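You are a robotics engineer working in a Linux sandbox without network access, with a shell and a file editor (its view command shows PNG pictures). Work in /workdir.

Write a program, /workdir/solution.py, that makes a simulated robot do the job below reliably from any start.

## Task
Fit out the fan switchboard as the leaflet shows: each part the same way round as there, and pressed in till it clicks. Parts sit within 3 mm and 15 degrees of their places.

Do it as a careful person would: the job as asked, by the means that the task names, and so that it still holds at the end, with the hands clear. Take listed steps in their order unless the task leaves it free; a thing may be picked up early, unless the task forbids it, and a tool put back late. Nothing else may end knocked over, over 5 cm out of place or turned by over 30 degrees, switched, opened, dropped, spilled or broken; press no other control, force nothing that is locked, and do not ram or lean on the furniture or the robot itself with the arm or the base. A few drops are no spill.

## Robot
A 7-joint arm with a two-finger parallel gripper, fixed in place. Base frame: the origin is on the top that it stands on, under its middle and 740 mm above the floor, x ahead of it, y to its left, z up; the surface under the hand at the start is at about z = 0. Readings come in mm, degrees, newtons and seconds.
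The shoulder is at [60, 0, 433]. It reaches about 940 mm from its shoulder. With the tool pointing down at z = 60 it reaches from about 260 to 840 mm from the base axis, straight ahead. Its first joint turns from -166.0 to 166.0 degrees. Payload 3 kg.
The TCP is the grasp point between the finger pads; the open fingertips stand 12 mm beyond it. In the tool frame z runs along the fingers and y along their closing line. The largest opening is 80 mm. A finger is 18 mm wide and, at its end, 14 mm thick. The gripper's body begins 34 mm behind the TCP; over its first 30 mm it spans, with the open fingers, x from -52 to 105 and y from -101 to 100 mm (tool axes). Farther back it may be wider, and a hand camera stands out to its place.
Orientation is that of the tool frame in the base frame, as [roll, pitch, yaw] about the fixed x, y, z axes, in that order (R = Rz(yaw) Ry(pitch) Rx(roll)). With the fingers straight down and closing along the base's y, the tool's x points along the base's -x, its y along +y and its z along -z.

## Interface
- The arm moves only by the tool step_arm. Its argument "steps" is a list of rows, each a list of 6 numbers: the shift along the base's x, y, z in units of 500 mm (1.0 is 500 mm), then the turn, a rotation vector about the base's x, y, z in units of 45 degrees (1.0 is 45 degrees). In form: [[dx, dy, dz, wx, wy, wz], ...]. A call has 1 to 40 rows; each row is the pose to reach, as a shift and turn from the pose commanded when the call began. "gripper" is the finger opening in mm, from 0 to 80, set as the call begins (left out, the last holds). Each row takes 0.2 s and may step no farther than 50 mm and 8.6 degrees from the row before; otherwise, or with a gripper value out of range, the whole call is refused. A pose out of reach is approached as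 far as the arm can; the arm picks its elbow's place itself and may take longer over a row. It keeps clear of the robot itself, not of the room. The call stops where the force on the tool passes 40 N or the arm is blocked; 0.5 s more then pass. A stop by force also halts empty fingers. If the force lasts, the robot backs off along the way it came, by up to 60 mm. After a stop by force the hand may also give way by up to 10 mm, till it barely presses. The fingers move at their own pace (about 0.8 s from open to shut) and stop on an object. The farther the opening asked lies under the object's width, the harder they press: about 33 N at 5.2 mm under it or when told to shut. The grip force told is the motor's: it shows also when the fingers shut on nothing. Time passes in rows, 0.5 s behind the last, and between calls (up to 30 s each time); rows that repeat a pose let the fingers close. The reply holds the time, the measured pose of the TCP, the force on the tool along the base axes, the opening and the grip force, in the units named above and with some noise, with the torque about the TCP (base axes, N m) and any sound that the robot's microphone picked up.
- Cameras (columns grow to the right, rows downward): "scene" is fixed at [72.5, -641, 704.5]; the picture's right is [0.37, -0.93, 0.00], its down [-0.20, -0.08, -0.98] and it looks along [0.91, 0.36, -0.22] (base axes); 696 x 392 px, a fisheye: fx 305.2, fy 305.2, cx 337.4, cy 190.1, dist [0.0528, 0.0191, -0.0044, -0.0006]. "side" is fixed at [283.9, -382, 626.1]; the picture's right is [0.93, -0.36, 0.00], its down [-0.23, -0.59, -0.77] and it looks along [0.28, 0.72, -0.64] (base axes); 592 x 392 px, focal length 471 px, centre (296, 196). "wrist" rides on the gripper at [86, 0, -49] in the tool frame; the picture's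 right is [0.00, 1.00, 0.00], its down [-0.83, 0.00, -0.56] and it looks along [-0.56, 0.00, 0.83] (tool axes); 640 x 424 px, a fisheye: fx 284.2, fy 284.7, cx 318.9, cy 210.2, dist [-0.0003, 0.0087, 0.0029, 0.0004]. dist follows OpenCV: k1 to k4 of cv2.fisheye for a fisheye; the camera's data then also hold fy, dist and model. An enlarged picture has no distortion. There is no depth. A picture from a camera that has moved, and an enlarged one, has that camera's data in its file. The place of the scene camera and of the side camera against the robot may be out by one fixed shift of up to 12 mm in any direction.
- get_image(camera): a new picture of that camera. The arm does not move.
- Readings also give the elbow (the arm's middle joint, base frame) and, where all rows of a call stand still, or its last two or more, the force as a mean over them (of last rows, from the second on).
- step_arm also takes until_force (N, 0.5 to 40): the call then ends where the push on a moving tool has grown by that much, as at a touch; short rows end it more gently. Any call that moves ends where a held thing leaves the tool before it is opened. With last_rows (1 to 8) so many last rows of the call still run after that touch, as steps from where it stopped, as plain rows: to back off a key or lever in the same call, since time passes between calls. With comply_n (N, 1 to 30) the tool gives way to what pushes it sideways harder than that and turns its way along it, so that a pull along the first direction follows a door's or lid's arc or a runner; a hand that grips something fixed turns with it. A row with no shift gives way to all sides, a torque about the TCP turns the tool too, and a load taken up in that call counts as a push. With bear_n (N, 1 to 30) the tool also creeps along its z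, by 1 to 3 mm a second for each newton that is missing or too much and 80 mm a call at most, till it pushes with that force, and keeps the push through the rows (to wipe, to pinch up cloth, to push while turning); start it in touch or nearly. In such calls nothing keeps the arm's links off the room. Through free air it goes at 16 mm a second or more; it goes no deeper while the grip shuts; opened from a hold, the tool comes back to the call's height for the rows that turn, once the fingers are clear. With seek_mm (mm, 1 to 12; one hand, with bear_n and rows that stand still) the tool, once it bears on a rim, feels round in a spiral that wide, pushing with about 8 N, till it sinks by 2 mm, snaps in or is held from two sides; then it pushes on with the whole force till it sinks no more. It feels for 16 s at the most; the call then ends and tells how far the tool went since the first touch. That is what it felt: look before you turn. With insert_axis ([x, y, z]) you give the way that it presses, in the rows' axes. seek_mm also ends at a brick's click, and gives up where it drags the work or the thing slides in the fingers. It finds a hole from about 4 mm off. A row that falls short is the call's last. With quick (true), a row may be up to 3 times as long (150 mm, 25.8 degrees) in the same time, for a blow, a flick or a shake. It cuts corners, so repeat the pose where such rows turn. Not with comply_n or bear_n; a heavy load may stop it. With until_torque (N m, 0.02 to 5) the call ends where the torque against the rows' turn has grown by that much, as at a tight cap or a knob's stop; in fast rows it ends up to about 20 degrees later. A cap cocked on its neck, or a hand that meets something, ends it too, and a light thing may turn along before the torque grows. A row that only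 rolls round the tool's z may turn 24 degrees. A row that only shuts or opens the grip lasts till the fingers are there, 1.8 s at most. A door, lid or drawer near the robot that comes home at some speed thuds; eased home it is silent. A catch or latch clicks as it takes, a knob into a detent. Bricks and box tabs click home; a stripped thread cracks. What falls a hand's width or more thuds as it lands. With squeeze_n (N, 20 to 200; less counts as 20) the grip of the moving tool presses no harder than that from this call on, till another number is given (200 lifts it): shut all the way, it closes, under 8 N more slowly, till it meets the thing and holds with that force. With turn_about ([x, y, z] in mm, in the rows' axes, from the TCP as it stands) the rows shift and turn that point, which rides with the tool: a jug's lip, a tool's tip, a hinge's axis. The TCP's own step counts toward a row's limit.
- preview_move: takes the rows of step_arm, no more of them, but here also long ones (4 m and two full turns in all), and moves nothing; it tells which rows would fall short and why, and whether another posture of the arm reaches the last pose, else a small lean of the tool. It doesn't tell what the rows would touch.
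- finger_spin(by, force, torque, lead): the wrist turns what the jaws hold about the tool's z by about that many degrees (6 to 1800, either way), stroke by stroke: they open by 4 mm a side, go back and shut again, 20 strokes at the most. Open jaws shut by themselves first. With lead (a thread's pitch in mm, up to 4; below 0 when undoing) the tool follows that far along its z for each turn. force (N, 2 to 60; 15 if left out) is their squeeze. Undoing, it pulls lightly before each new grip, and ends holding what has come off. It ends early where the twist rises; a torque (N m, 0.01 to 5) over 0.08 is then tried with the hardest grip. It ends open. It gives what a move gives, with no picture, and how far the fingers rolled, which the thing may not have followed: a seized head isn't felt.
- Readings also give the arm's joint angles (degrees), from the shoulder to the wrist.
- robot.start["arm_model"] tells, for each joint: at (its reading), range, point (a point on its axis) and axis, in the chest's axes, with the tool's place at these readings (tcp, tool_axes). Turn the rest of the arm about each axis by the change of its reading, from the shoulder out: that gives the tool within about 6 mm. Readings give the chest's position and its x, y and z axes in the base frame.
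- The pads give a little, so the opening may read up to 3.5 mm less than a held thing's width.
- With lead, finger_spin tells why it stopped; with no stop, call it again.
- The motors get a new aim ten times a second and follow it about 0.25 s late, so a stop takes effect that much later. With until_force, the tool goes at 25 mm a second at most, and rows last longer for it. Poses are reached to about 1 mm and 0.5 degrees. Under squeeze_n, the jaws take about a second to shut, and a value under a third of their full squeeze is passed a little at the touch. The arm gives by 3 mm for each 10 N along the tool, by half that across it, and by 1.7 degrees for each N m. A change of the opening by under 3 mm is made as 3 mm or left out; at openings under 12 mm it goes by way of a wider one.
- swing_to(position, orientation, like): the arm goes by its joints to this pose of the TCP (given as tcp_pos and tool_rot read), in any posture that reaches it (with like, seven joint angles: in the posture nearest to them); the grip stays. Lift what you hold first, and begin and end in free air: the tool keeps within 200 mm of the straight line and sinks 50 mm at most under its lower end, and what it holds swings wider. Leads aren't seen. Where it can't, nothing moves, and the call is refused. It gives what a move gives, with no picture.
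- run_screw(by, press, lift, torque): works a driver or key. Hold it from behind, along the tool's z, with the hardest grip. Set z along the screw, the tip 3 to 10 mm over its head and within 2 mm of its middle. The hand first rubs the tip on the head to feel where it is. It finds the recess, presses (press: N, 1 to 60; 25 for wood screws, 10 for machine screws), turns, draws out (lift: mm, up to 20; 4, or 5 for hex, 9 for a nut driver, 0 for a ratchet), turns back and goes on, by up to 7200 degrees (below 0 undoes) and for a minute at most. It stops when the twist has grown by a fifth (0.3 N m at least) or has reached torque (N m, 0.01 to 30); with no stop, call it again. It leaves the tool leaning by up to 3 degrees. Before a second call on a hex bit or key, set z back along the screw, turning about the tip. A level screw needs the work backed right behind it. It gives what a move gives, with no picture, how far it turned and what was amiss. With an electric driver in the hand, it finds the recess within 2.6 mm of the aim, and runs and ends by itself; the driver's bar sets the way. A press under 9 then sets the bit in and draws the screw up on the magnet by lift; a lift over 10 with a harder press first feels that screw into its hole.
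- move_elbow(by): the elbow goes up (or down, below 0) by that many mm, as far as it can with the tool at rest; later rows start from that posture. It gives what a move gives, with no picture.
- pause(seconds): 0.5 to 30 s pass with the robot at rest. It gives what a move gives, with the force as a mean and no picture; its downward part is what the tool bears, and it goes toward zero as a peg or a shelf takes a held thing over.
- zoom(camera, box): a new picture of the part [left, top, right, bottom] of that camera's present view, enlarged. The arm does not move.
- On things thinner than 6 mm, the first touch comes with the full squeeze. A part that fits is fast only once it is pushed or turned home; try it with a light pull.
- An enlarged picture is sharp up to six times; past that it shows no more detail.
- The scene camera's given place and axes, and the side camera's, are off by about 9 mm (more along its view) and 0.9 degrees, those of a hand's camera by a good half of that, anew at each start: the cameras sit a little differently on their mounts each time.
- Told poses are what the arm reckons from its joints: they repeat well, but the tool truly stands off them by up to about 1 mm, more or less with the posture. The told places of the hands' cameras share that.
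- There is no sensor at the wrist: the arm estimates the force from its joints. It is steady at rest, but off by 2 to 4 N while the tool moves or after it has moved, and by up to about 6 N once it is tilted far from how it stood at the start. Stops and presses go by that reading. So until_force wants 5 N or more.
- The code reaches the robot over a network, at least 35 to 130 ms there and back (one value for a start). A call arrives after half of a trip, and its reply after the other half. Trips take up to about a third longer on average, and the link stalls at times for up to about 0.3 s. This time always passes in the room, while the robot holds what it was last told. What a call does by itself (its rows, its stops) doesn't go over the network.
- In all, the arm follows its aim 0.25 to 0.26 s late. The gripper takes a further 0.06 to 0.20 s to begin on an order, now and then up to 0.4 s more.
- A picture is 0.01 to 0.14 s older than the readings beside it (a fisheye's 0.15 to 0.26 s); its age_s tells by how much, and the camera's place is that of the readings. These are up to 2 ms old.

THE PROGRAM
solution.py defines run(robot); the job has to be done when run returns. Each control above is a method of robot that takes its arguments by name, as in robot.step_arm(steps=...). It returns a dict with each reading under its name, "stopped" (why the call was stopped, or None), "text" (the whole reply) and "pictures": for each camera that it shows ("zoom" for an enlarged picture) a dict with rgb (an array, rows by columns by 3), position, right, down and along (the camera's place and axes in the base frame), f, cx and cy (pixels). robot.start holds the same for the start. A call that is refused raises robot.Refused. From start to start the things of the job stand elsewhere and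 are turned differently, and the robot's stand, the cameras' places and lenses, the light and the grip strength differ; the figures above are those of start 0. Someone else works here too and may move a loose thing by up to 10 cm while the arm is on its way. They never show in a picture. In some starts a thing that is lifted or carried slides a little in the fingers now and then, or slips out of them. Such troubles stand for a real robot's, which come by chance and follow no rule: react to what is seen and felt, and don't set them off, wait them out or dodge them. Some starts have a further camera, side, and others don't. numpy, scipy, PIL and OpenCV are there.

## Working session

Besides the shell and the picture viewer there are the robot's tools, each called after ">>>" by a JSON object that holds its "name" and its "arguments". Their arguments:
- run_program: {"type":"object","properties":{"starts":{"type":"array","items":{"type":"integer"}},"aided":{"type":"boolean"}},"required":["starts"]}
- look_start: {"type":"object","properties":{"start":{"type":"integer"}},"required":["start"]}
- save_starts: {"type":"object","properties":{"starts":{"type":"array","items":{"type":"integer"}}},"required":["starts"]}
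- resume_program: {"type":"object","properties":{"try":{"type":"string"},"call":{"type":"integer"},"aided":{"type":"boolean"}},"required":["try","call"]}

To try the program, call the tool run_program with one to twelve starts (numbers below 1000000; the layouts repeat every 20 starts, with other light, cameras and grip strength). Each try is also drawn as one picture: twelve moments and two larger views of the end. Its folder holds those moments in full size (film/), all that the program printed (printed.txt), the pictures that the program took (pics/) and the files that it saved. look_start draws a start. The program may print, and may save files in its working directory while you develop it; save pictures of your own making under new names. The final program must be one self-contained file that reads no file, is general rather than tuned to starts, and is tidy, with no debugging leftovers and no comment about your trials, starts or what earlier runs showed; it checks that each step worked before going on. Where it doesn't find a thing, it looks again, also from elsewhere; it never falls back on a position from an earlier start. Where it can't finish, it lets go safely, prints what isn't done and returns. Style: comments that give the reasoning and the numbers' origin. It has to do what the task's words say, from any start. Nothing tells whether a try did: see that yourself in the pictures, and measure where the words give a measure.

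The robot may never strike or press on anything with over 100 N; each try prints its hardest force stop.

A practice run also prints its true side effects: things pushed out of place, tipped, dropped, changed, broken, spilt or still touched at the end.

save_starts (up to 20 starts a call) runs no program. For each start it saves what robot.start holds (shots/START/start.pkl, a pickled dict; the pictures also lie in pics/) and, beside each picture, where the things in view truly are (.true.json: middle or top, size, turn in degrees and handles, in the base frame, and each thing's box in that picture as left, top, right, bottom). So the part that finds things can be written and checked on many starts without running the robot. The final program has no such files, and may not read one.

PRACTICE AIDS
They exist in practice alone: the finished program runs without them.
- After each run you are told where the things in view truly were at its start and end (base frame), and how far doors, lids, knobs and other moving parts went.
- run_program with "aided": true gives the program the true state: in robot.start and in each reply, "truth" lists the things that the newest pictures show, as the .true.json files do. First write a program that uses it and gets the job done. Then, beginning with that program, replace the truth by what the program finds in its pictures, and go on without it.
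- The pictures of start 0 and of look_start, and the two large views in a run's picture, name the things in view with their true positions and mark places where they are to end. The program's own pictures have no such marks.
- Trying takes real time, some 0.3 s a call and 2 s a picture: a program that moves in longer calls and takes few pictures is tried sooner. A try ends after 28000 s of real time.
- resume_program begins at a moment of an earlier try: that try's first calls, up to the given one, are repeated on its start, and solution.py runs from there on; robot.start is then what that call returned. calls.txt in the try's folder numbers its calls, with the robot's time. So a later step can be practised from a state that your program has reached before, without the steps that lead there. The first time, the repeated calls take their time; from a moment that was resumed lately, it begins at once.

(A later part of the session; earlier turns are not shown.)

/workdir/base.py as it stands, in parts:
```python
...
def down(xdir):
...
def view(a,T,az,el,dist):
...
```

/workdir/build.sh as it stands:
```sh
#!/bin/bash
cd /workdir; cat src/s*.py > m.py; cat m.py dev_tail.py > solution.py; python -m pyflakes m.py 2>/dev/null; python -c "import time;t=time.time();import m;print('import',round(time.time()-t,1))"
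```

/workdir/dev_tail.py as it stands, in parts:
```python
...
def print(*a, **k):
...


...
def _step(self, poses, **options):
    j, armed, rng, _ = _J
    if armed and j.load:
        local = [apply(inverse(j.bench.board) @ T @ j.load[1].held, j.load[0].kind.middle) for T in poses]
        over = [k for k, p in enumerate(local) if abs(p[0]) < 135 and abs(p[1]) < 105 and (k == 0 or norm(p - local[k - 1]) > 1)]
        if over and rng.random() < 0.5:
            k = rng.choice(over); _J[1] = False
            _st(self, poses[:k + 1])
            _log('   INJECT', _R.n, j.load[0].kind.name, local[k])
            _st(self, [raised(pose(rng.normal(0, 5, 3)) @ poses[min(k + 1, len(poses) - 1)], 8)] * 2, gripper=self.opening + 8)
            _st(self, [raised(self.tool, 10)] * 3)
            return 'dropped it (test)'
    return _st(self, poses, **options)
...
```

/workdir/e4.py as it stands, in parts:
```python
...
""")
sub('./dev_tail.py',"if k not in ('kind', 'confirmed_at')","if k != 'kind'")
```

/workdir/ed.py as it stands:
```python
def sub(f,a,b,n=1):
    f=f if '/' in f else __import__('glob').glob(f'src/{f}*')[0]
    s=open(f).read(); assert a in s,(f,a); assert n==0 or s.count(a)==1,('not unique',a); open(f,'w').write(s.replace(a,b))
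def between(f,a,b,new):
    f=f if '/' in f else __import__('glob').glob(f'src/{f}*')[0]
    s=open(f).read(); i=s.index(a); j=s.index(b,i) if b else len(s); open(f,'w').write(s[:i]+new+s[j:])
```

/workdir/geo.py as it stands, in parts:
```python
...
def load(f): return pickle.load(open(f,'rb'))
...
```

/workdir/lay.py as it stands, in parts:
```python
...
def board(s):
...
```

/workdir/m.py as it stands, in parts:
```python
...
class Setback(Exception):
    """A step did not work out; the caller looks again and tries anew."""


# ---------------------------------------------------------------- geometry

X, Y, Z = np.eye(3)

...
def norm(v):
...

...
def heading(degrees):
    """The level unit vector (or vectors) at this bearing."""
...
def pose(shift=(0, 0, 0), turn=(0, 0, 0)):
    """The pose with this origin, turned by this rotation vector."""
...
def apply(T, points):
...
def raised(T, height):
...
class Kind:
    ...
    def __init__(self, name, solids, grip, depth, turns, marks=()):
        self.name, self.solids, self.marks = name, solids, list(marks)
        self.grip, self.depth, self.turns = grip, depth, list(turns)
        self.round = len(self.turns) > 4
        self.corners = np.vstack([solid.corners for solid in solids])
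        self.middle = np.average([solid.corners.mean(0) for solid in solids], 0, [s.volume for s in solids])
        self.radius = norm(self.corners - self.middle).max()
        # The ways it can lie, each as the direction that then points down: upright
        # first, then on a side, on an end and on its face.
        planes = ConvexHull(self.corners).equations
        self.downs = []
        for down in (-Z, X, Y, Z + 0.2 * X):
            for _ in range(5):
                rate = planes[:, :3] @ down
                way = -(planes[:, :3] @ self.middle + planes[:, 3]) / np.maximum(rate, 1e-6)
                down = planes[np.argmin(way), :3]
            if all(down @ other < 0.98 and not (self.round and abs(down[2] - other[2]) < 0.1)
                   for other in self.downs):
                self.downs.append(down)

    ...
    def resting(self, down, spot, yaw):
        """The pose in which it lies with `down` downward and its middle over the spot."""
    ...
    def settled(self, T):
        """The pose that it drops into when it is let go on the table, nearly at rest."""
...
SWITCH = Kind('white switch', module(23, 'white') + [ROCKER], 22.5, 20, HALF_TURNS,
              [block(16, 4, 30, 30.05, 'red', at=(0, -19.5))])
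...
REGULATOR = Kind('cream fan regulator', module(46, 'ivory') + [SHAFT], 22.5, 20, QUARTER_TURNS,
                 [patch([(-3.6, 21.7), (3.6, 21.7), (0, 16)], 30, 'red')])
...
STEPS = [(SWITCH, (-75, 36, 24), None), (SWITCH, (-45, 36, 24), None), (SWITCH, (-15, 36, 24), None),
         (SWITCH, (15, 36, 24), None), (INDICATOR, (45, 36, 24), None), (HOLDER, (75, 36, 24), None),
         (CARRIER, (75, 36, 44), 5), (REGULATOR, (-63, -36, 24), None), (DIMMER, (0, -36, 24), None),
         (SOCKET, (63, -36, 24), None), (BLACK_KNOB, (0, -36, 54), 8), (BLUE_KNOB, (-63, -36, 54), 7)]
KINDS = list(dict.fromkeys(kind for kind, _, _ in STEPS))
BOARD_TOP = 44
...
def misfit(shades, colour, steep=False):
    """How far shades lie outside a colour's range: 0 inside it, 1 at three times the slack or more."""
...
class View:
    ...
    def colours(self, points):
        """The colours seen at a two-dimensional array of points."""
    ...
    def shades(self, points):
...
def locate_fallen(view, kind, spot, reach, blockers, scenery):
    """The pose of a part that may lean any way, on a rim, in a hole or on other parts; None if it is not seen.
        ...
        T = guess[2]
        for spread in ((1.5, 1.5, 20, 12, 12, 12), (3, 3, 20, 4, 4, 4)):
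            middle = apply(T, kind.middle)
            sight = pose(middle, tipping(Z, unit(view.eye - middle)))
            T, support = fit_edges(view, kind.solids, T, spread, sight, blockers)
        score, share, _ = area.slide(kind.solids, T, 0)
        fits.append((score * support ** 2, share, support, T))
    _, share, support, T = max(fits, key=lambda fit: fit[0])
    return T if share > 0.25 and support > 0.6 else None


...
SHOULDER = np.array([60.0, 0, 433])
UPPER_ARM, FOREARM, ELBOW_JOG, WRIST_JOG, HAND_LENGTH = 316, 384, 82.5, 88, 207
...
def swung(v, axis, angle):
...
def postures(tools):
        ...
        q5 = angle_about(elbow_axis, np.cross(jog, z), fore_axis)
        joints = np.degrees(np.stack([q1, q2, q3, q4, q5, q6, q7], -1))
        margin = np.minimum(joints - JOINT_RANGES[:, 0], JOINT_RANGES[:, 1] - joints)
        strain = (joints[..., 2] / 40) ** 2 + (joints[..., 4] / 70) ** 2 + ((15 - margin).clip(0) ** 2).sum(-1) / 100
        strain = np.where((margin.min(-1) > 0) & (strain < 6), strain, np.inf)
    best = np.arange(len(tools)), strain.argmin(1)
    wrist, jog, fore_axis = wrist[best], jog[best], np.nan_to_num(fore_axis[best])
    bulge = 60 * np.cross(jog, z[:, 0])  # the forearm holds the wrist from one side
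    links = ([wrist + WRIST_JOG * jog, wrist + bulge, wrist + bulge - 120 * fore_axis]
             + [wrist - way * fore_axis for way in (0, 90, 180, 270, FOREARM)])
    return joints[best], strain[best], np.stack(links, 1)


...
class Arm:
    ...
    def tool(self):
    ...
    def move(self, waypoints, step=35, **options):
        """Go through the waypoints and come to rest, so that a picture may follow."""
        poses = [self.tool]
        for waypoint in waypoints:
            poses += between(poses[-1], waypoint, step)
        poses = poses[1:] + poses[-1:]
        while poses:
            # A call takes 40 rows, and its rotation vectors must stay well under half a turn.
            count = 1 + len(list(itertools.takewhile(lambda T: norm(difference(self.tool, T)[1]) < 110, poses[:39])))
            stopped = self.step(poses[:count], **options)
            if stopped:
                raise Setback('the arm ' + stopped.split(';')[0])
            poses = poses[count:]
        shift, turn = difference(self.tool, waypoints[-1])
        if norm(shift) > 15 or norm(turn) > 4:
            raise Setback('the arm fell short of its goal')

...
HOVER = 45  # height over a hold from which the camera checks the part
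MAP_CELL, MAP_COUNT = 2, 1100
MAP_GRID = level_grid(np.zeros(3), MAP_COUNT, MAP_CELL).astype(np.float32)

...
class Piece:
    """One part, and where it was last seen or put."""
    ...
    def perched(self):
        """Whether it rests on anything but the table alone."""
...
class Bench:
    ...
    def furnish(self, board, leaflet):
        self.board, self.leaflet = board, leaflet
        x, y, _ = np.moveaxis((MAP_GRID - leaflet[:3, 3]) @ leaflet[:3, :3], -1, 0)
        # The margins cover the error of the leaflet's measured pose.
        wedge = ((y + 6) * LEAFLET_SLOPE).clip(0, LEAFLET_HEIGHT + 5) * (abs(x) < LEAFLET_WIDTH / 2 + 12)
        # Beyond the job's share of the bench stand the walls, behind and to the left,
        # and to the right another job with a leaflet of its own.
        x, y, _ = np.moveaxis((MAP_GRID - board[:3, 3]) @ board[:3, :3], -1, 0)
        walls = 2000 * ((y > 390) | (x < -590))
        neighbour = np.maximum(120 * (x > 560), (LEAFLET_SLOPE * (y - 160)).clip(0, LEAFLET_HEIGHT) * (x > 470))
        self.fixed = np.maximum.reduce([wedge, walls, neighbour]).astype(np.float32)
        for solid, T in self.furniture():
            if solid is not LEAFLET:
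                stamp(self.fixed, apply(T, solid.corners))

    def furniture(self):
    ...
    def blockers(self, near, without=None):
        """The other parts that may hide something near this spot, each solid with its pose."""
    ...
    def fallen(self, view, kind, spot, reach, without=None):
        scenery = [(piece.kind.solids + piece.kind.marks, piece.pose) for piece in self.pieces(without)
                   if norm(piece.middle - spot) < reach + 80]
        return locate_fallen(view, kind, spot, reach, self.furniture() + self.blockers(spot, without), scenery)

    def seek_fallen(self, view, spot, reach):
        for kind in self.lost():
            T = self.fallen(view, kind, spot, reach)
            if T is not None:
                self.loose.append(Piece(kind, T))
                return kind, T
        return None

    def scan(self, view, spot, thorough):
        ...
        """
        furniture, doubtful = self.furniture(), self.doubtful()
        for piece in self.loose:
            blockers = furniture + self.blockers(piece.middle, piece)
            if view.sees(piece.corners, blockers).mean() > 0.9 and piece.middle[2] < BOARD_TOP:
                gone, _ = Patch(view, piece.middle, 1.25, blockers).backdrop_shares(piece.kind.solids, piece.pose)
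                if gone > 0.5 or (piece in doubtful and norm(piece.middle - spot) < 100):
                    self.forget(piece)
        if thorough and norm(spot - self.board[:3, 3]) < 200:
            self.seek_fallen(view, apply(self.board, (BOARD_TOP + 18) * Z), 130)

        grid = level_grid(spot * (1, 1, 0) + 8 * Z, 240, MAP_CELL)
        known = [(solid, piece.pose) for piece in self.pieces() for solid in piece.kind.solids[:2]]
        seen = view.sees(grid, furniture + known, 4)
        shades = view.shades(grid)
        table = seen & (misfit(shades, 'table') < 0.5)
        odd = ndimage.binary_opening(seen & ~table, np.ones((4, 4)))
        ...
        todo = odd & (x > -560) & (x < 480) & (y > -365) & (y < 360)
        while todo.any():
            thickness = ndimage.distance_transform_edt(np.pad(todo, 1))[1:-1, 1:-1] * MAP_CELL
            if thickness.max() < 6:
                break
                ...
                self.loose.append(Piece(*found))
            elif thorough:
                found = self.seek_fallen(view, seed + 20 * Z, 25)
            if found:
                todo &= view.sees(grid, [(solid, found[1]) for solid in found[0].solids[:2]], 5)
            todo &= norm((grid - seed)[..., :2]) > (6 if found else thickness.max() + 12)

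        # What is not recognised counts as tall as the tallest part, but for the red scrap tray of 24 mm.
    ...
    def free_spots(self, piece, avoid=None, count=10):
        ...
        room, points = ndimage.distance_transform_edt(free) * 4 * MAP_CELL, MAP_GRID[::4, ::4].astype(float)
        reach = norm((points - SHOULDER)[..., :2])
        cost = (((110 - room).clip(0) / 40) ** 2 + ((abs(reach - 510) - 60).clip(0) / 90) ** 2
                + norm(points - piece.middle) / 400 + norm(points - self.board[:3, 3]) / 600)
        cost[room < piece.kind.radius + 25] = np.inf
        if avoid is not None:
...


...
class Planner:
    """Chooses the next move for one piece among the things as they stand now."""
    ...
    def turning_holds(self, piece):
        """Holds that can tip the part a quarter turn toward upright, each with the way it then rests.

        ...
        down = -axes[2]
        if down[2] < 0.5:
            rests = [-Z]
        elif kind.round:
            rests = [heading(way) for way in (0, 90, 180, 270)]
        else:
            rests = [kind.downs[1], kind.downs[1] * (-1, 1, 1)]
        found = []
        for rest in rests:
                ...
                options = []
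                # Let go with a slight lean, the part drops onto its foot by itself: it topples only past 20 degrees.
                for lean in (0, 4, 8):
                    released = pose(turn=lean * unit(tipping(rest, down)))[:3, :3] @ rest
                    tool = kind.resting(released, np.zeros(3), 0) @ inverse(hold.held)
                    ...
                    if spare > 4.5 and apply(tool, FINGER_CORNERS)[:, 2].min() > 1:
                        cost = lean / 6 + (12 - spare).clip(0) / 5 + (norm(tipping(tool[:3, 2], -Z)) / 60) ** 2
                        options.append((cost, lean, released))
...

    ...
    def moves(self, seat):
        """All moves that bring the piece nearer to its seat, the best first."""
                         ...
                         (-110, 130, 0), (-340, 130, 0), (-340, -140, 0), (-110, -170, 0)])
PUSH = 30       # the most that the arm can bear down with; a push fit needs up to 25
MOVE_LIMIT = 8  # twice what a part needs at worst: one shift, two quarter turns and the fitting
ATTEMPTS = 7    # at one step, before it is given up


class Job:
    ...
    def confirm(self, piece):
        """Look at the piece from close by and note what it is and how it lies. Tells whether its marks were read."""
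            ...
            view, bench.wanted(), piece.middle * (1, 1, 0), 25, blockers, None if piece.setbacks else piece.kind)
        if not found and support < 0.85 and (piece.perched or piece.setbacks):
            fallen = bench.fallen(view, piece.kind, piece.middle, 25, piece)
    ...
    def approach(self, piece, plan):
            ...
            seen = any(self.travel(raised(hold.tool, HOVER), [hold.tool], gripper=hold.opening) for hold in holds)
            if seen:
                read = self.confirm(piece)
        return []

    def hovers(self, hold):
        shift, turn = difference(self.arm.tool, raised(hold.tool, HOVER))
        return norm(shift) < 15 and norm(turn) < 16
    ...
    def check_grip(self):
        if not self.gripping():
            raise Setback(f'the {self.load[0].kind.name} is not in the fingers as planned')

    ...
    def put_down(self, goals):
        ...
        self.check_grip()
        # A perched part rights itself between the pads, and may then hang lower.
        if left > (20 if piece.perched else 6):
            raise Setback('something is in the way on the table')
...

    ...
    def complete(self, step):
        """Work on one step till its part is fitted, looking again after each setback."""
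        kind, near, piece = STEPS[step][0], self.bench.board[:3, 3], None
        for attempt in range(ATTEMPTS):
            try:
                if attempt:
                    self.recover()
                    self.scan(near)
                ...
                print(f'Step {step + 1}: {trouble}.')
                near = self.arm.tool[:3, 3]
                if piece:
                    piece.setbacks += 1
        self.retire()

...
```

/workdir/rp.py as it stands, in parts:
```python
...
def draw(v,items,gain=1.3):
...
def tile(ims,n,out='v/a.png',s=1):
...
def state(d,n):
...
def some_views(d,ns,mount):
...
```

View /workdir/v/a.png

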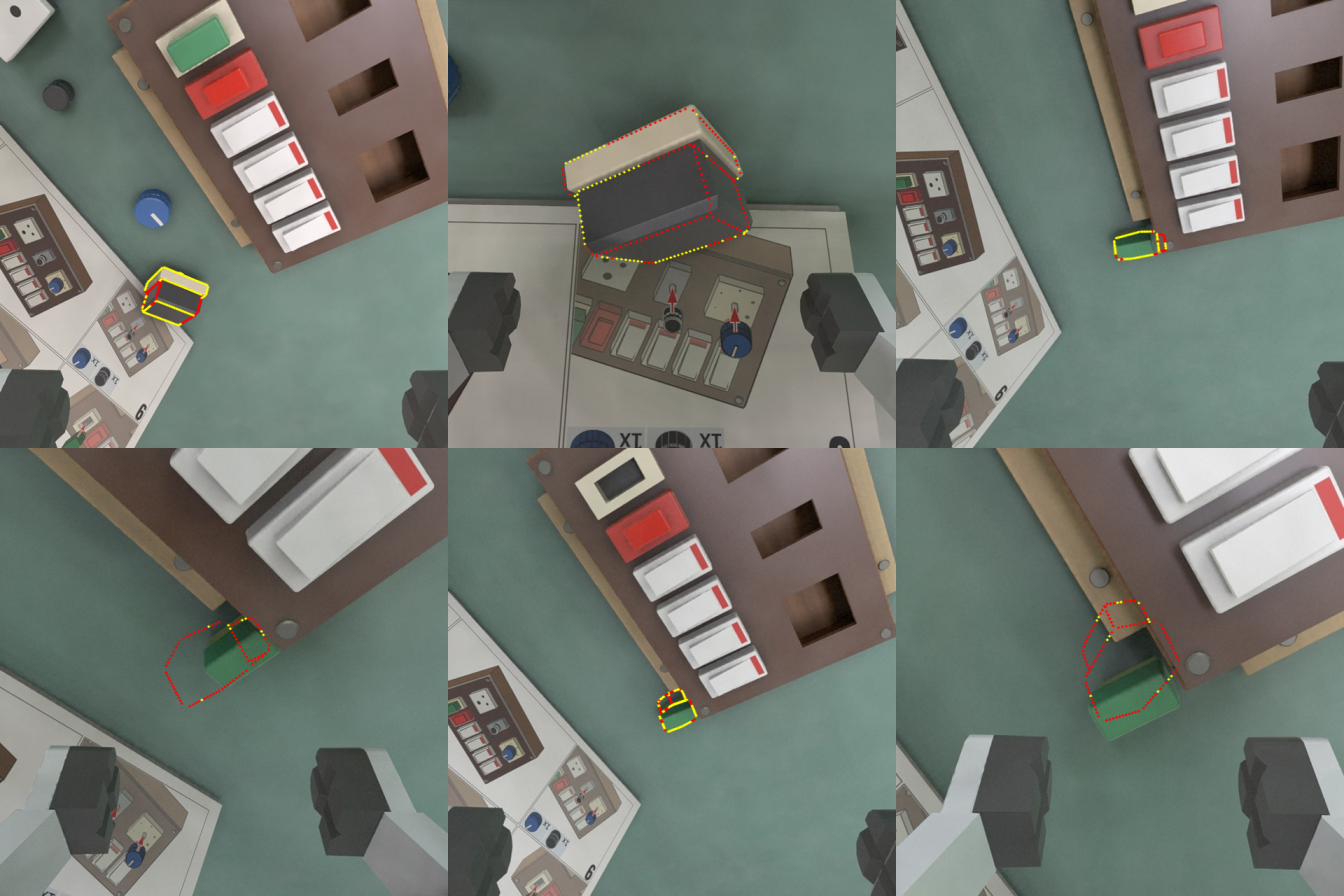

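```bash
cd /workdir && cat > /tmp/e.py <<'EOF'
import sys; sys.path.insert(0,'/workdir')
from ed import *
sub('s1','''    """A step did not work out; the caller looks again and tries anew."""
''','''    """A step did not work out; the caller looks again and tries anew."""


class Slip(Setback):
    """The part has slid in the fingers, or out of them."""
''')
sub('s4','''    links = ([wrist + WRIST_JOG * jog, wrist + bulge, wrist + bulge - 120 * fore_axis]
             + [wrist - way * fore_axis for way in (0, 90, 180, 270, FOREARM)])
''','''    flange = wrist + WRIST_JOG * jog
    # While the hand rolls, the robot may swing the wrist round it by up to 60 degrees from this posture.
    links = ([flange + swung(wrist + bulge - flange, z[:, 0], np.radians(swing)) for swing in range(-60, 61, 30)]
             + [flange, wrist + bulge - 120 * fore_axis]
             + [wrist - way * fore_axis for way in (0, 90, 180, 270, FOREARM)])
''')
sub('s4',"raise Setback('the arm ' + stopped.split(';')[0])","raise (Slip if 'left the tool' in stopped else Setback)('the arm ' + stopped.split(';')[0])")
sub('s7',"raise Setback(f'the {self.load[0].kind.name} is not in the fingers as planned')","raise Slip(f'the {self.load[0].kind.name} is not in the fingers as planned')")

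sub('s5','''        return locate_fallen(view, kind, spot, reach, self.furniture() + self.blockers(spot, without), scenery)
''','''        T = locate_fallen(view, kind, spot, reach, self.furniture() + self.blockers(spot, without), scenery)
        if T is None:
            return None
        # One picture tells depth poorly, but nothing lies under the table.
        sight = view.eye - apply(T, kind.middle)
        T = pose(sight / sight[2] * max(0, -apply(T, kind.corners)[:, 2].min())) @ T
        return T if Piece(kind, T).perched else kind.settled(T)
''')
sub('s5','''                self.loose.append(Piece(kind, T))
                return kind, T
        return None
''','''                self.loose.append(Piece(kind, T))
''')
sub('s5','''        if thorough and norm(spot - self.board[:3, 3]) < 200:
            self.seek_fallen(view, apply(self.board, (BOARD_TOP + 18) * Z), 130)
''','')
sub('s5','''            elif thorough:
                found = self.seek_fallen(view, seed + 20 * Z, 25)
            if found:
                todo &=''','''                todo &=''')
sub('s5','''            todo &= norm((grid - seed)[..., :2]) > (6 if found else thickness.max() + 12)
''','''            else:
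                puzzles.append((seed + 20 * Z, 25))
            todo &= norm((grid - seed)[..., :2]) > (6 if found else thickness.max() + 12)
        for middle, reach in puzzles if thorough else ():
            self.seek_fallen(view, middle, reach)
''')
sub('s5','''        while todo.any():''','''        puzzles = [(apply(self.board, (BOARD_TOP + 18) * Z), 120)] if norm(spot - self.board[:3, 3]) < 220 else []
        while todo.any():''')
sub('s5','''        reach = norm((points - SHOULDER)[..., :2])
        cost = (((110 - room).clip(0) / 40) ** 2 + ((abs(reach - 510) - 60).clip(0) / 90) ** 2
                + norm(points - piece.middle) / 400 + norm(points - self.board[:3, 3]) / 600)
''','''        from_walls = ndimage.distance_transform_edt(self.fixed[::4, ::4] < WALL_HEIGHT) * 4 * MAP_CELL
        reach = norm((points - SHOULDER)[..., :2])
        cost = (((110 - room).clip(0) / 40) ** 2 + ((260 - from_walls).clip(0) / 80) ** 2
                + ((abs(reach - 510) - 60).clip(0) / 90) ** 2
                + norm(points - piece.middle) / 400 + norm(points - self.board[:3, 3]) / 600)
''')
sub('s5',"walls = 2000 * (","walls = WALL_HEIGHT * (")
sub('s5',"MAP_CELL, MAP_COUNT = 2, 1100\n","WALL_HEIGHT = 2000\nMAP_CELL, MAP_COUNT = 2, 1100\n")

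sub('s6','''        if down[2] < 0.5:
            rests = [-Z]
        elif kind.round:
            rests = [heading(way) for way in (0, 90, 180, 270)]
        else:
            rests = [kind.downs[1], kind.downs[1] * (-1, 1, 1)]
''','''        # Let go with a lean, the part drops into its new position by itself: on its foot it
        # topples back only past 20 degrees, and on a side or an end only past 35.
        if down[2] < 0.5:
            rests, leans = [-Z], (0, 4, 8)
        elif kind.round:
            rests, leans = [heading(way) for way in (0, 90, 180, 270)], (0, 4, 8)
        else:
            rests, leans = [rest * (s, s, 1) for rest in kind.downs[1:3] for s in (1, -1)], (0, 7, 14, 21)
''')
sub('s6','''                # Let go with a slight lean, the part drops onto its foot by itself: it topples only past 20 degrees.
                for lean in (0, 4, 8):
''','''                for lean in leans:
''')
sub('s6',"cost = lean / 6 + (12 - spare)","cost = 1.3 * lean / leans[-1] + (12 - spare)")

sub('s7',"if not found and support < 0.85 and (piece.perched or piece.setbacks):","if not found and support < 0.85:")
sub('s7','''        # A perched part rights itself between the pads, and may then hang lower.
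        if left > (20 if piece.perched else 6):''','''        # The part may have slid down between the pads, or righted itself there if it was perched.
        if left > (20 if piece.perched else 12):''')
sub('s7','''        kind, near, piece = STEPS[step][0], self.bench.board[:3, 3], None
        for attempt in range(ATTEMPTS):
            try:
                if attempt:
''','''        kind, near, piece, setbacks = STEPS[step][0], self.bench.board[:3, 3], None, 0
        while setbacks < SETBACK_LIMIT:
            try:
                if setbacks:
''')
sub('s7','''                near = self.arm.tool[:3, 3]
''','''                near = self.arm.tool[:3, 3]
                # Slips come by chance, so they are less of a reason to give up.
                setbacks += 0.25 if isinstance(trouble, Slip) else 1
''')
sub('s7','''PUSH = 30       # the most that the arm can bear down with; a push fit needs up to 25
MOVE_LIMIT = 8  # twice what a part needs at worst: one shift, two quarter turns and the fitting
ATTEMPTS = 7    # at one step, before it is given up
''','''PUSH = 30          # the most that the arm can bear down with; a push fit needs up to 25
MOVE_LIMIT = 8     # a part needs five moves at worst: two shifts, two quarter turns and the fitting
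SETBACK_LIMIT = 8  # in one step, before it is given up
''')
sub('s7','''            if seen:
                read = self.confirm(piece)
''','''            if seen:
                # If this look fails, the next one is to come from another side.
                self.bench.mishaps.append(raised(self.arm.tool, -HOVER))
                read = self.confirm(piece)
                self.bench.mishaps.pop()
''')
sub('./dev_tail.py',"return 'dropped it (test)'","return 'TEST left the tool'")
EOF
python /tmp/e.py && ./build.sh && cat > /tmp/a.py <<'EOF'
import sys; sys.path.insert(0,'/workdir')
from rp import *
b,mount=state('019_start44',560)
p=[p for p in b.loose if p.kind is SWITCH][0]
P=Planner(b,p); s=P.spots[0][0]; print([(s[:2].round().tolist(),round(float(c),1)) for s,c in P.spots[:5]])
for k in KINDS:
    d=k.downs[-1]; best=[]
    for yaw in range(0,360,45):
        q=Piece(k,k.resting(d,s,yaw)); th=P.turning_holds(q); best.append((round(float(th[0][0].cost),1),th[0][1].round(1).tolist()) if th else None)
    print(k.name,d,[x and x[0] for x in best],min([x for x in best if x]+[(9,)]))
b,mount=state('019_start39',526); p=[p for p in b.loose if p.kind is REGULATOR][0]
v=some_views('019_start39',(530,),mount)[530]
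import time; t=time.time(); T=b.fallen(v,p.kind,p.middle,25,p); print(T,time.time()-t)
if T is not None:
    p.pose=T; print(p.perched,[(m.purpose,round(m.cost,1)) for m in Planner(b,p).moves(b.board@pose(STEPS[7][1]))[:2]])
EOF
python /tmp/a.py
```

```text
import 0.5
[([460.0, 28.0], 1.5), ([436.0, -28.0], 1.8), ([500.0, -20.0], 2.1), ([508.0, 68.0], 2.2), ([100.0, -508.0], 2.2)]
white switch [-0.   -0.13  0.99] [2.3, 1.9, 1.6, 4.0, 2.3, 7.3, 3.2, 4.0] (1.6, [0.0, -1.0, -0.1])
red indicator [0. 0. 1.] [2.3, 7.2, 3.1, 4.0, 2.3, 7.2, 3.1, 4.0] (2.3, [-1.0, 0.0, 0.2])
ivory fuse holder [-0. -0.  1.] [2.3, 7.2, 3.1, 4.0, 2.3, 7.2, 3.1, 4.0] (2.3, [-1.0, 0.0, 0.2])
green fuse carrier [-0. -0.  1.] [1.7, 1.9, 1.7, 1.9, 1.7, 1.9, 1.7, 1.9] (1.7, [-1.0, 0.0, 0.2])
cream fan regulator [0.45 0.   0.89] [0.7, 1.4, 1.9, 2.9, 1.5, 1.3, 1.4, 0.9] (0.7, [1.0, 0.0, -0.1])
grey dimmer [-0.    0.98 -0.17] [None, None, 4.2, 2.6, 1.9, 1.1, 0.9, 3.9] (0.9, [0.0, 0.0, -1.0])
white socket [0. 0. 1.] [2.0, 6.9, 2.9, 3.7, 2.0, 6.9, 2.9, 3.7] (2.0, [-1.0, 0.0, 0.1])
black dimmer knob [-0.  0.  1.] [2.6, 4.3, 2.6, 4.3, 2.6, 4.3, 2.6, 4.3] (2.6, [-1.0, 0.0, 0.1])
blue regulator knob [-0.  0.  1.] [2.6, 3.4, 2.6, 3.4, 2.6, 3.4, 2.6, 3.4] (2.6, [-1.0, 0.0, 0.1])
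None 1.5657985210418701
```

```bash
cd /workdir && python - <<'EOF'
import sys; sys.path.insert(0,'/workdir')
from ed import *
sub('s2',"for down in (-Z, X, Y, Z + 0.2 * X):","for down in (-Z, X, Y, Z + 0.2 * X, Z + 0.2 * Y):")
EOF
./build.sh; cat > /tmp/a.py <<'EOF'
import sys; sys.path.insert(0,'/workdir')
from rp import *
for k in KINDS: print(k.name,[d.round(2).tolist() for d in k.downs[3:]])
import m,inspect
src=inspect.getsource(m.locate_fallen).replace("    return T if share","    print([(round(float(f[0])),round(float(f[1]),2),round(float(f[2]),2)) for f in fits]); global LAST; LAST=T,area\n    return T if share").replace("            return None","            print('noshow'); return None")
exec(src,m.__dict__)
b,mount=state('019_start39',526); p=[p for p in b.loose if p.kind is REGULATOR][0]
v=some_views('019_start39',(530,),mount)[530]
b.fallen(v,p.kind,p.middle,25,p); T,area=m.LAST
print(v.table, area.shades[64,64],area.shades[54,64],area.shades[74,64])
g=lambda x: cv2.resize((np.dstack([x]*3)*255).astype(np.uint8),(640,640),interpolation=0)
tile([draw(v,[(p.kind.solids,T)]),g(area.backdrop*area.seen),g(1-misfit(area.shades,'dark',True)),g(1-misfit(area.shades,'dark')),g(1-misfit(area.shades,'ivory',True)),cv2.resize(v.colours(area.grid)[:,:,::-1].astype(np.uint8),(640,640))],3,s=0.5)
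EOF
python /tmp/a.py
```

```text
import 0.4
white switch [[-0.0, -0.13, 0.99]]
red indicator [[0.0, 0.0, 1.0]]
ivory fuse holder [[-0.0, -0.0, 1.0]]
green fuse carrier [[-0.0, -0.0, 1.0]]
cream fan regulator [[0.45, 0.0, 0.89], [-0.0, 0.46, 0.89]]
grey dimmer [[-0.0, 0.46, 0.89]]
white socket [[0.0, 0.0, 1.0]]
black dimmer knob []
blue regulator knob []
[(377, 0.43, 0.43), (213, 0.27, 0.52), (145, 0.21, 0.51), (132, 0.27, 0.29), (-160, -0.28, 0.45), (198, 0.25, 0.52), (202, 0.37, 0.33), (407, 0.34, 0.46), (403, 0.43, 0.45), (355, 0.33, 0.43), (19, 0.11, 0.27), (95, 0.54, 0.22)]
[ 4.27 -0.21 -0.11] [-0.37  0.22  0.1 ] [-0.26  0.22  0.13] [-0.38  0.22  0.12]
```

View /workdir/v/a.png

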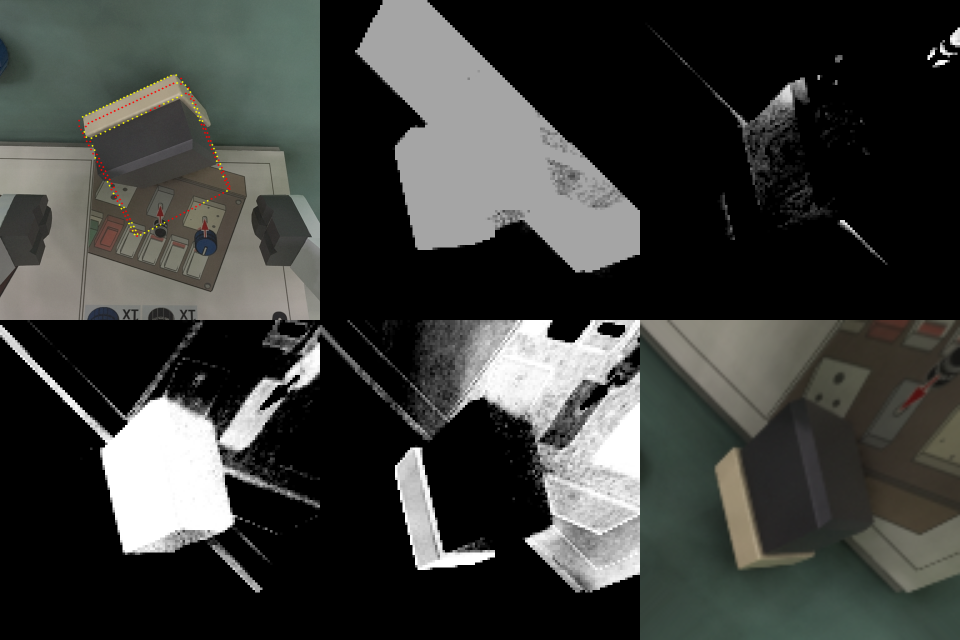

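```bash
cd /workdir && wc -l src/*.py && cat drops.txt && cat build.sh && cat src/s1_geometry.py src/s2_models.py
```

```text
  175 src/s1_geometry.py
  131 src/s2_models.py
  438 src/s3_vision.py
  213 src/s4_arm.py
  308 src/s5_bench.py
  191 src/s6_plan.py
  432 src/s7_job.py
 1888 total
0.5
#!/bin/bash
cd /workdir; cat src/s*.py > m.py; cat m.py dev_tail.py > solution.py; python -m pyflakes m.py 2>/dev/null; python -c "import time;t=time.time();import m;print('import',round(time.time()-t,1))"
"""Fit out the fan switchboard as its leaflet shows.

Only the wrist camera is used. The board is found first and serves to calibrate
that camera; then the bench is searched for the parts. A part that lies on its
side is stood up on a free spot, taken again from above, lined up with its seat
in one picture that shows both, and pressed in till it clicks.

Lengths are in mm, angles in degrees, forces in N. A pose is a 4 x 4 matrix, in
the robot's base frame unless said otherwise.
"""
import contextlib
import itertools
from collections import Counter

import cv2
import numpy as np
from scipy import fft, ndimage
from scipy.spatial import ConvexHull
from scipy.spatial.transform import Rotation


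class Setback(Exception):
    """A step did not work out; the caller looks again and tries anew."""


class Slip(Setback):
    """The part has slid in the fingers, or out of them."""


# ---------------------------------------------------------------- geometry

X, Y, Z = np.eye(3)


def dot(a, b):
    return np.sum(a * b, -1)


def norm(v):
    return np.linalg.norm(v, axis=-1)


def unit(v):
    v = np.asarray(v, float)
    return v / np.maximum(norm(v), 1e-12)[..., None]


def heading(degrees):
    """The level unit vector (or vectors) at this bearing."""
    a = np.radians(degrees)
    return np.stack([np.cos(a), np.sin(a), 0 * a], -1)


def bearing(v):
    return np.degrees(np.arctan2(v[..., 1], v[..., 0]))


def wrap(degrees):
    return (degrees + 180) % 360 - 180


def frame(origin, axes):
    T = np.eye(4)
    T[:3, :3], T[:3, 3] = axes, origin
    return T


def pose(shift=(0, 0, 0), turn=(0, 0, 0)):
    """The pose with this origin, turned by this rotation vector."""
    return frame(shift, Rotation.from_rotvec(turn, degrees=True).as_matrix())


def turn_of(T):
    return Rotation.from_matrix(T[..., :3, :3]).as_rotvec(degrees=True)


def inverse(T):
    return np.linalg.inv(T)


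def apply(T, points):
    return points @ np.swapaxes(T[..., :3, :3], -1, -2) + (T[:3, 3] if T.ndim == 2 else T[:, None, :3, 3])


def raised(T, height):
    return pose(height * Z) @ T


def difference(a, b):
    """The shift and the rotation vector that lead from pose a to pose b."""
    return b[:3, 3] - a[:3, 3], turn_of(b @ inverse(a))


def tipping(a, b):
    """The shortest rotation vector that turns direction a into direction b."""
    axis = np.cross(a, b)
    angle = np.degrees(np.arctan2(norm(axis), a @ b))
    return (unit(axis) if norm(axis) > 1e-9 else Y) * angle


class Solid:
    """A convex body of one colour: the hull of `core`, rounded off by `fillet`."""

    def __init__(self, core, colour=None, fillet=0.0):
        core = np.array(core, float)
        self.core, self.colour, self.fillet = core, colour, fillet
        low, high = core.min(0), core.max(0)
        self.corners = core + fillet * (2 * core - low - high) / (high - low)
        self.span = low[2] - fillet, high[2] + fillet
        hull = ConvexHull(core)
        self.volume = hull.volume
        self.planes = np.unique(hull.equations.round(5), axis=0)
        self.faces = []
        for plane in self.planes:
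            face = self.corners[abs(core @ plane[:3] + plane[3]) < 0.01]
            spokes = face - face.mean(0)
            angles = np.arctan2(np.cross(spokes[0], spokes) @ plane[:3], spokes @ spokes[0])
            self.faces.append(face[np.argsort(angles)])
        normals = hull.equations[:, :3]
        self.edges = np.array([
            (core[triangle[k - 1]], core[triangle[k - 2]], normals[i], normals[j])
            for i, triangle in enumerate(hull.simplices) for k, j in enumerate(hull.neighbors[i])
            if j > i and normals[i] @ normals[j] < 0.9999])

    def shifted(self, by):
        return Solid(self.core + by, self.colour, self.fillet)

    def hides(self, points, eye, margin=0.0):
        """Whether the sight line from the eye to each point runs through the solid."""
        outside = points @ self.planes[:, :3].T + self.planes[:, 3] - 0.7 * self.fillet - margin + 0.02
        rate = (eye - points) @ self.planes[:, :3].T
        crossing = -outside / np.where(rate == 0, 1e-9, rate)
        return np.where(rate < 0, crossing, 0).max(1).clip(0) < np.where(rate >= 0, crossing, 1).min(1)


def block(width, length, bottom, top, colour=None, fillet=0.0, at=(0, 0)):
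    return Solid([(at[0] + a * (width / 2 - fillet), at[1] + b * (length / 2 - fillet), z)
                  for a in (-1, 1) for b in (-1, 1) for z in (bottom + fillet, top - fillet)], colour, fillet)


def plug(width, length, height, chamfer, chamfer_height, colour):
    """A block whose lower edges are chamfered, to lead it into its hole."""
    return Solid([(a * (width / 2 - inset), b * (length / 2 - inset), z) for a in (-1, 1) for b in (-1, 1)
                  for inset, z in ((chamfer, 0), (0, chamfer_height), (0, height))], colour)


def drum(diameter, bottom, top, colour=None, fillet=0.0, at=(0, 0), sides=24):
    ring = heading(np.arange(sides) * 360 / sides) * (diameter / 2 - fillet)
    return Solid([(at[0] + x, at[1] + y, z) for x, y, _ in ring for z in (bottom + fillet, top - fillet)],
                 colour, fillet)


def outline(solids, eye, spacing):
    """Points on the outlines and sharp creases that the eye sees, and the ways across those lines."""
    points, across = [], []
    for solid in solids:
        start, end, left, right = solid.edges.transpose(1, 0, 2)
        sight = unit(eye - start)
        left_seen, right_seen = dot(left, sight) > 0, dot(right, sight) > 0
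        crease = left_seen & (dot(left, right) < 0.85) & (solid.fillet < 0.4)
        side = np.cross(end - start, sight)
        counts = np.maximum(1, norm(side) // spacing).astype(int) * ((left_seen != right_seen) | crease)
        edge = np.repeat(np.arange(len(counts)), counts)
        along = (np.arange(len(edge)) - (np.cumsum(counts) - counts)[edge] + 0.5) / counts[edge]
        outward = (unit(side) * np.where(dot(side, left + right) > 0, 1, -1)[:, None])[edge]
        spots = start[edge] + (end - start)[edge] * along[:, None] + solid.fillet * outward
        seen = np.ones(len(edge), bool)
        for other in solids:
            if other is not solid:
                seen &= ~other.hides(spots, eye)
        points.append(spots[seen])
        across.append(outward[seen])
    return np.vstack(points), np.vstack(across)


# ---------------------------------------------------------------- the things
# Sizes are measured on close-up pictures. A part's frame has its origin in the
# middle of its foot, z toward its face, and x and y as the board's when fitted.

class Kind:
    """The shape of a part, and how it is held and told apart from its turned twins.

    grip: the fingertips stay above this height, to clear the seat even if the part slides up in the push
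    depth: how far it slides in, or on, till it is home
    turns: turns about z that leave the outline the same
    marks: painted patches that show which way round it is
    """

    def __init__(self, name, solids, grip, depth, turns, marks=()):
        self.name, self.solids, self.marks = name, solids, list(marks)
        self.grip, self.depth, self.turns = grip, depth, list(turns)
        self.round = len(self.turns) > 4
        self.corners = np.vstack([solid.corners for solid in solids])
        self.middle = np.average([solid.corners.mean(0) for solid in solids], 0, [s.volume for s in solids])
        self.radius = norm(self.corners - self.middle).max()
        # The ways it can lie, each as the direction that then points down: upright
        # first, then on a side, on an end and on its face.
        planes = ConvexHull(self.corners).equations
        self.downs = []
        for down in (-Z, X, Y, Z + 0.2 * X, Z + 0.2 * Y):
            for _ in range(5):
                rate = planes[:, :3] @ down
                way = -(planes[:, :3] @ self.middle + planes[:, 3]) / np.maximum(rate, 1e-6)
                down = planes[np.argmin(way), :3]
            if all(down @ other < 0.98 and not (self.round and abs(down[2] - other[2]) < 0.1)
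                   for other in self.downs):
                self.downs.append(down)

    def flipped(self, T):
        return T @ pose(self.middle, 180 * X) @ pose(-self.middle)

    def twin(self, T, like):
        """Of the poses that have the same outline as T, the one nearest to `like`."""
        if self.round and T[:3, 2] @ like[:3, 2] < 0:
            T = self.flipped(T)
        return min((T @ pose(turn=turn * Z) for turn in self.turns), key=lambda twin: norm(difference(like, twin)[1]))

    def resting(self, down, spot, yaw):
        """The pose in which it lies with `down` downward and its middle over the spot."""
        T = pose(turn=yaw * Z) @ pose(turn=tipping(down, -Z))
        T[:3, 3] = spot - np.append(apply(T, self.middle)[:2], apply(T, self.corners)[:, 2].min())
        return T

    def settled(self, T):
        """The pose that it drops into when it is let go on the table, nearly at rest."""
        downs = [pose(turn=turn * Z)[:3, :3] @ down for down in self.downs for turn in self.turns]
        down = min((T[:3, :3] @ down for down in downs), key=lambda down: down[2])
        foot = apply(T, self.middle) * (1, 1, 0)
        T = pose(foot, tipping(down, -Z)) @ pose(-foot) @ T
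        return raised(T, -apply(T, self.corners)[:, 2].min())


def module(width, colour, fillet=0.8):
    """A dark body that goes into the board, under a flange that stays on top."""
    return [plug(width - 4, 39, 20, 1.5, 3, 'dark'), block(width, 45, 20, 30, colour, fillet)]


def patch(corners, height, colour):
    return Solid([(x, y, height + dz) for x, y in corners for dz in (0, 0.05)], colour)


SHAFT = drum(6, 30, 40, 'metal', 0.5, sides=12)
ROCKER = Solid([(x, y, z) for x in (-8, 8) for y, z in ((-16.6, 30), (-16.6, 30.3), (15.8, 35), (16.5, 30))], 'white')
HALF_TURNS, QUARTER_TURNS, ANY_TURN = range(0, 360, 180), range(0, 360, 90), range(0, 360, 3)

SWITCH = Kind('white switch', module(23, 'white') + [ROCKER], 22.5, 20, HALF_TURNS,
              [block(16, 4, 30, 30.05, 'red', at=(0, -19.5))])
INDICATOR = Kind('red indicator', module(23, 'red') + [block(13.7, 26, 30, 34, 'red', 1.0)], 22.5, 20, HALF_TURNS)
HOLDER = Kind('ivory fuse holder', module(23, 'ivory', 0.3) + [block(12.7, 26.6, 30, 30.05, 'pocket')],
              22.5, 20, HALF_TURNS)
CARRIER = Kind('green fuse carrier', [plug(12, 26, 10, 1.2, 2.5, 'brass'), block(16, 32, 10, 26, 'green', 1.5)],
               14, 10, HALF_TURNS)
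REGULATOR = Kind('cream fan regulator', module(46, 'ivory') + [SHAFT], 22.5, 20, QUARTER_TURNS,
                 [patch([(-3.6, 21.7), (3.6, 21.7), (0, 16)], 30, 'red')])
DIMMER = Kind('grey dimmer', module(23, 'grey') + [SHAFT], 22.5, 20, HALF_TURNS)
SOCKET = Kind('white socket', module(46, 'white'), 22.5, 20, QUARTER_TURNS,
              [drum(size, 30, 30.05, 'dark', at=at, sides=12)
               for size, at in ((9, (0, 10.8)), (6.5, (-9.2, -7.4)), (6.5, (9.2, -7.4)))])
BLACK_KNOB = Kind('black dimmer knob', [drum(18, 0, 16, 'dark', 1.0)], 6, 10, ANY_TURN)
BLUE_KNOB = Kind('blue regulator knob', [drum(29, 0, 16, 'blue', 1.0)], 6, 10, ANY_TURN,
                 [block(3, 13.5, 16.55, 16.6, 'white', at=(0, 6.75))])

# The leaflet's steps in their order, with the place of each part's foot in the board's
# frame: origin on the table under its middle, x to the right as in the leaflet, y toward
# the row of switches. The last entry is the step whose part carries this one.
STEPS = [(SWITCH, (-75, 36, 24), None), (SWITCH, (-45, 36, 24), None), (SWITCH, (-15, 36, 24), None),
         (SWITCH, (15, 36, 24), None), (INDICATOR, (45, 36, 24), None), (HOLDER, (75, 36, 24), None),
         (CARRIER, (75, 36, 44), 5), (REGULATOR, (-63, -36, 24), None), (DIMMER, (0, -36, 24), None),
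         (SOCKET, (63, -36, 24), None), (BLACK_KNOB, (0, -36, 54), 8), (BLUE_KNOB, (-63, -36, 54), 7)]
KINDS = list(dict.fromkeys(kind for kind, _, _ in STEPS))

BOARD_TOP = 44
BOX = block(220, 160, 0, BOARD_TOP, 'wood')
CLEATS = [block(256, 122, 0, 11), block(182, 196, 0, 11)]
# The sharp lines on the board's top: its rim and its holes, each 0.6 wider than the body it takes.
BOARD_LINES = [block(216, 156, BOARD_TOP - 0.05, BOARD_TOP)] + [
    block(np.ptp(kind.solids[0].corners[:, 0]) + 0.6, 39.6, BOARD_TOP, BOARD_TOP + 0.05, at=place[:2])
    for kind, place, base in STEPS if base is None]

# The leaflet leans back at 60 degrees on a prop; its frame's origin is the middle of its front edge.
LEAFLET_WIDTH, LEAFLET_DEPTH, LEAFLET_HEIGHT, LEAFLET_SLOPE = 420, 193, 265, np.tan(np.radians(60))
LEAFLET = Solid([(x, y, z) for x in (-LEAFLET_WIDTH / 2, LEAFLET_WIDTH / 2)
                 for y, z in ((0, 0), (LEAFLET_DEPTH, 0), (LEAFLET_HEIGHT / LEAFLET_SLOPE, LEAFLET_HEIGHT))])

# In the base frame: the plate that the robot stands on, the pedestal under it and the robot's column.
STAND = [block(345, 347, 68, 100, at=(-22.5, 48.5)), drum(250, 0, 68, sides=12), drum(210, 100, 480, sides=12)]


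def hand_solids(opening):
    """The fingers and what stands behind them, in the tool's frame."""
    fingers = [Solid([(a * half_width, side * (opening / 2 + out), z) for a in (-1, 1)
                      for half_width, thickness, z in ((6.5, 12, 12), (9, 14, 9.5), (10.5, 26, -34))
                      for out in (0, thickness)]) for side in (-1, 1)]
    return fingers + HAND_BODY


HAND_BODY = [
    Solid([(a * x, b * 101, z) for a in (-1, 1) for b in (-1, 1)
           for x, z in ((18, -34), (21, -45), (27, -90), (31, -100))]),
    block(24, 25, -86, -49, at=(-40, 0)),
    Solid([(x, y, z) for y in (-15, 15)
           for x, z in ((96, -55), (111, -75), (91, -88), (75, -68), (25, -80), (25, -95))]),
    drum(90, -160, -100, sides=12)]
FINGERTIP, PAD_MIDDLE, FULL_OPENING = 12, 3, 80
```

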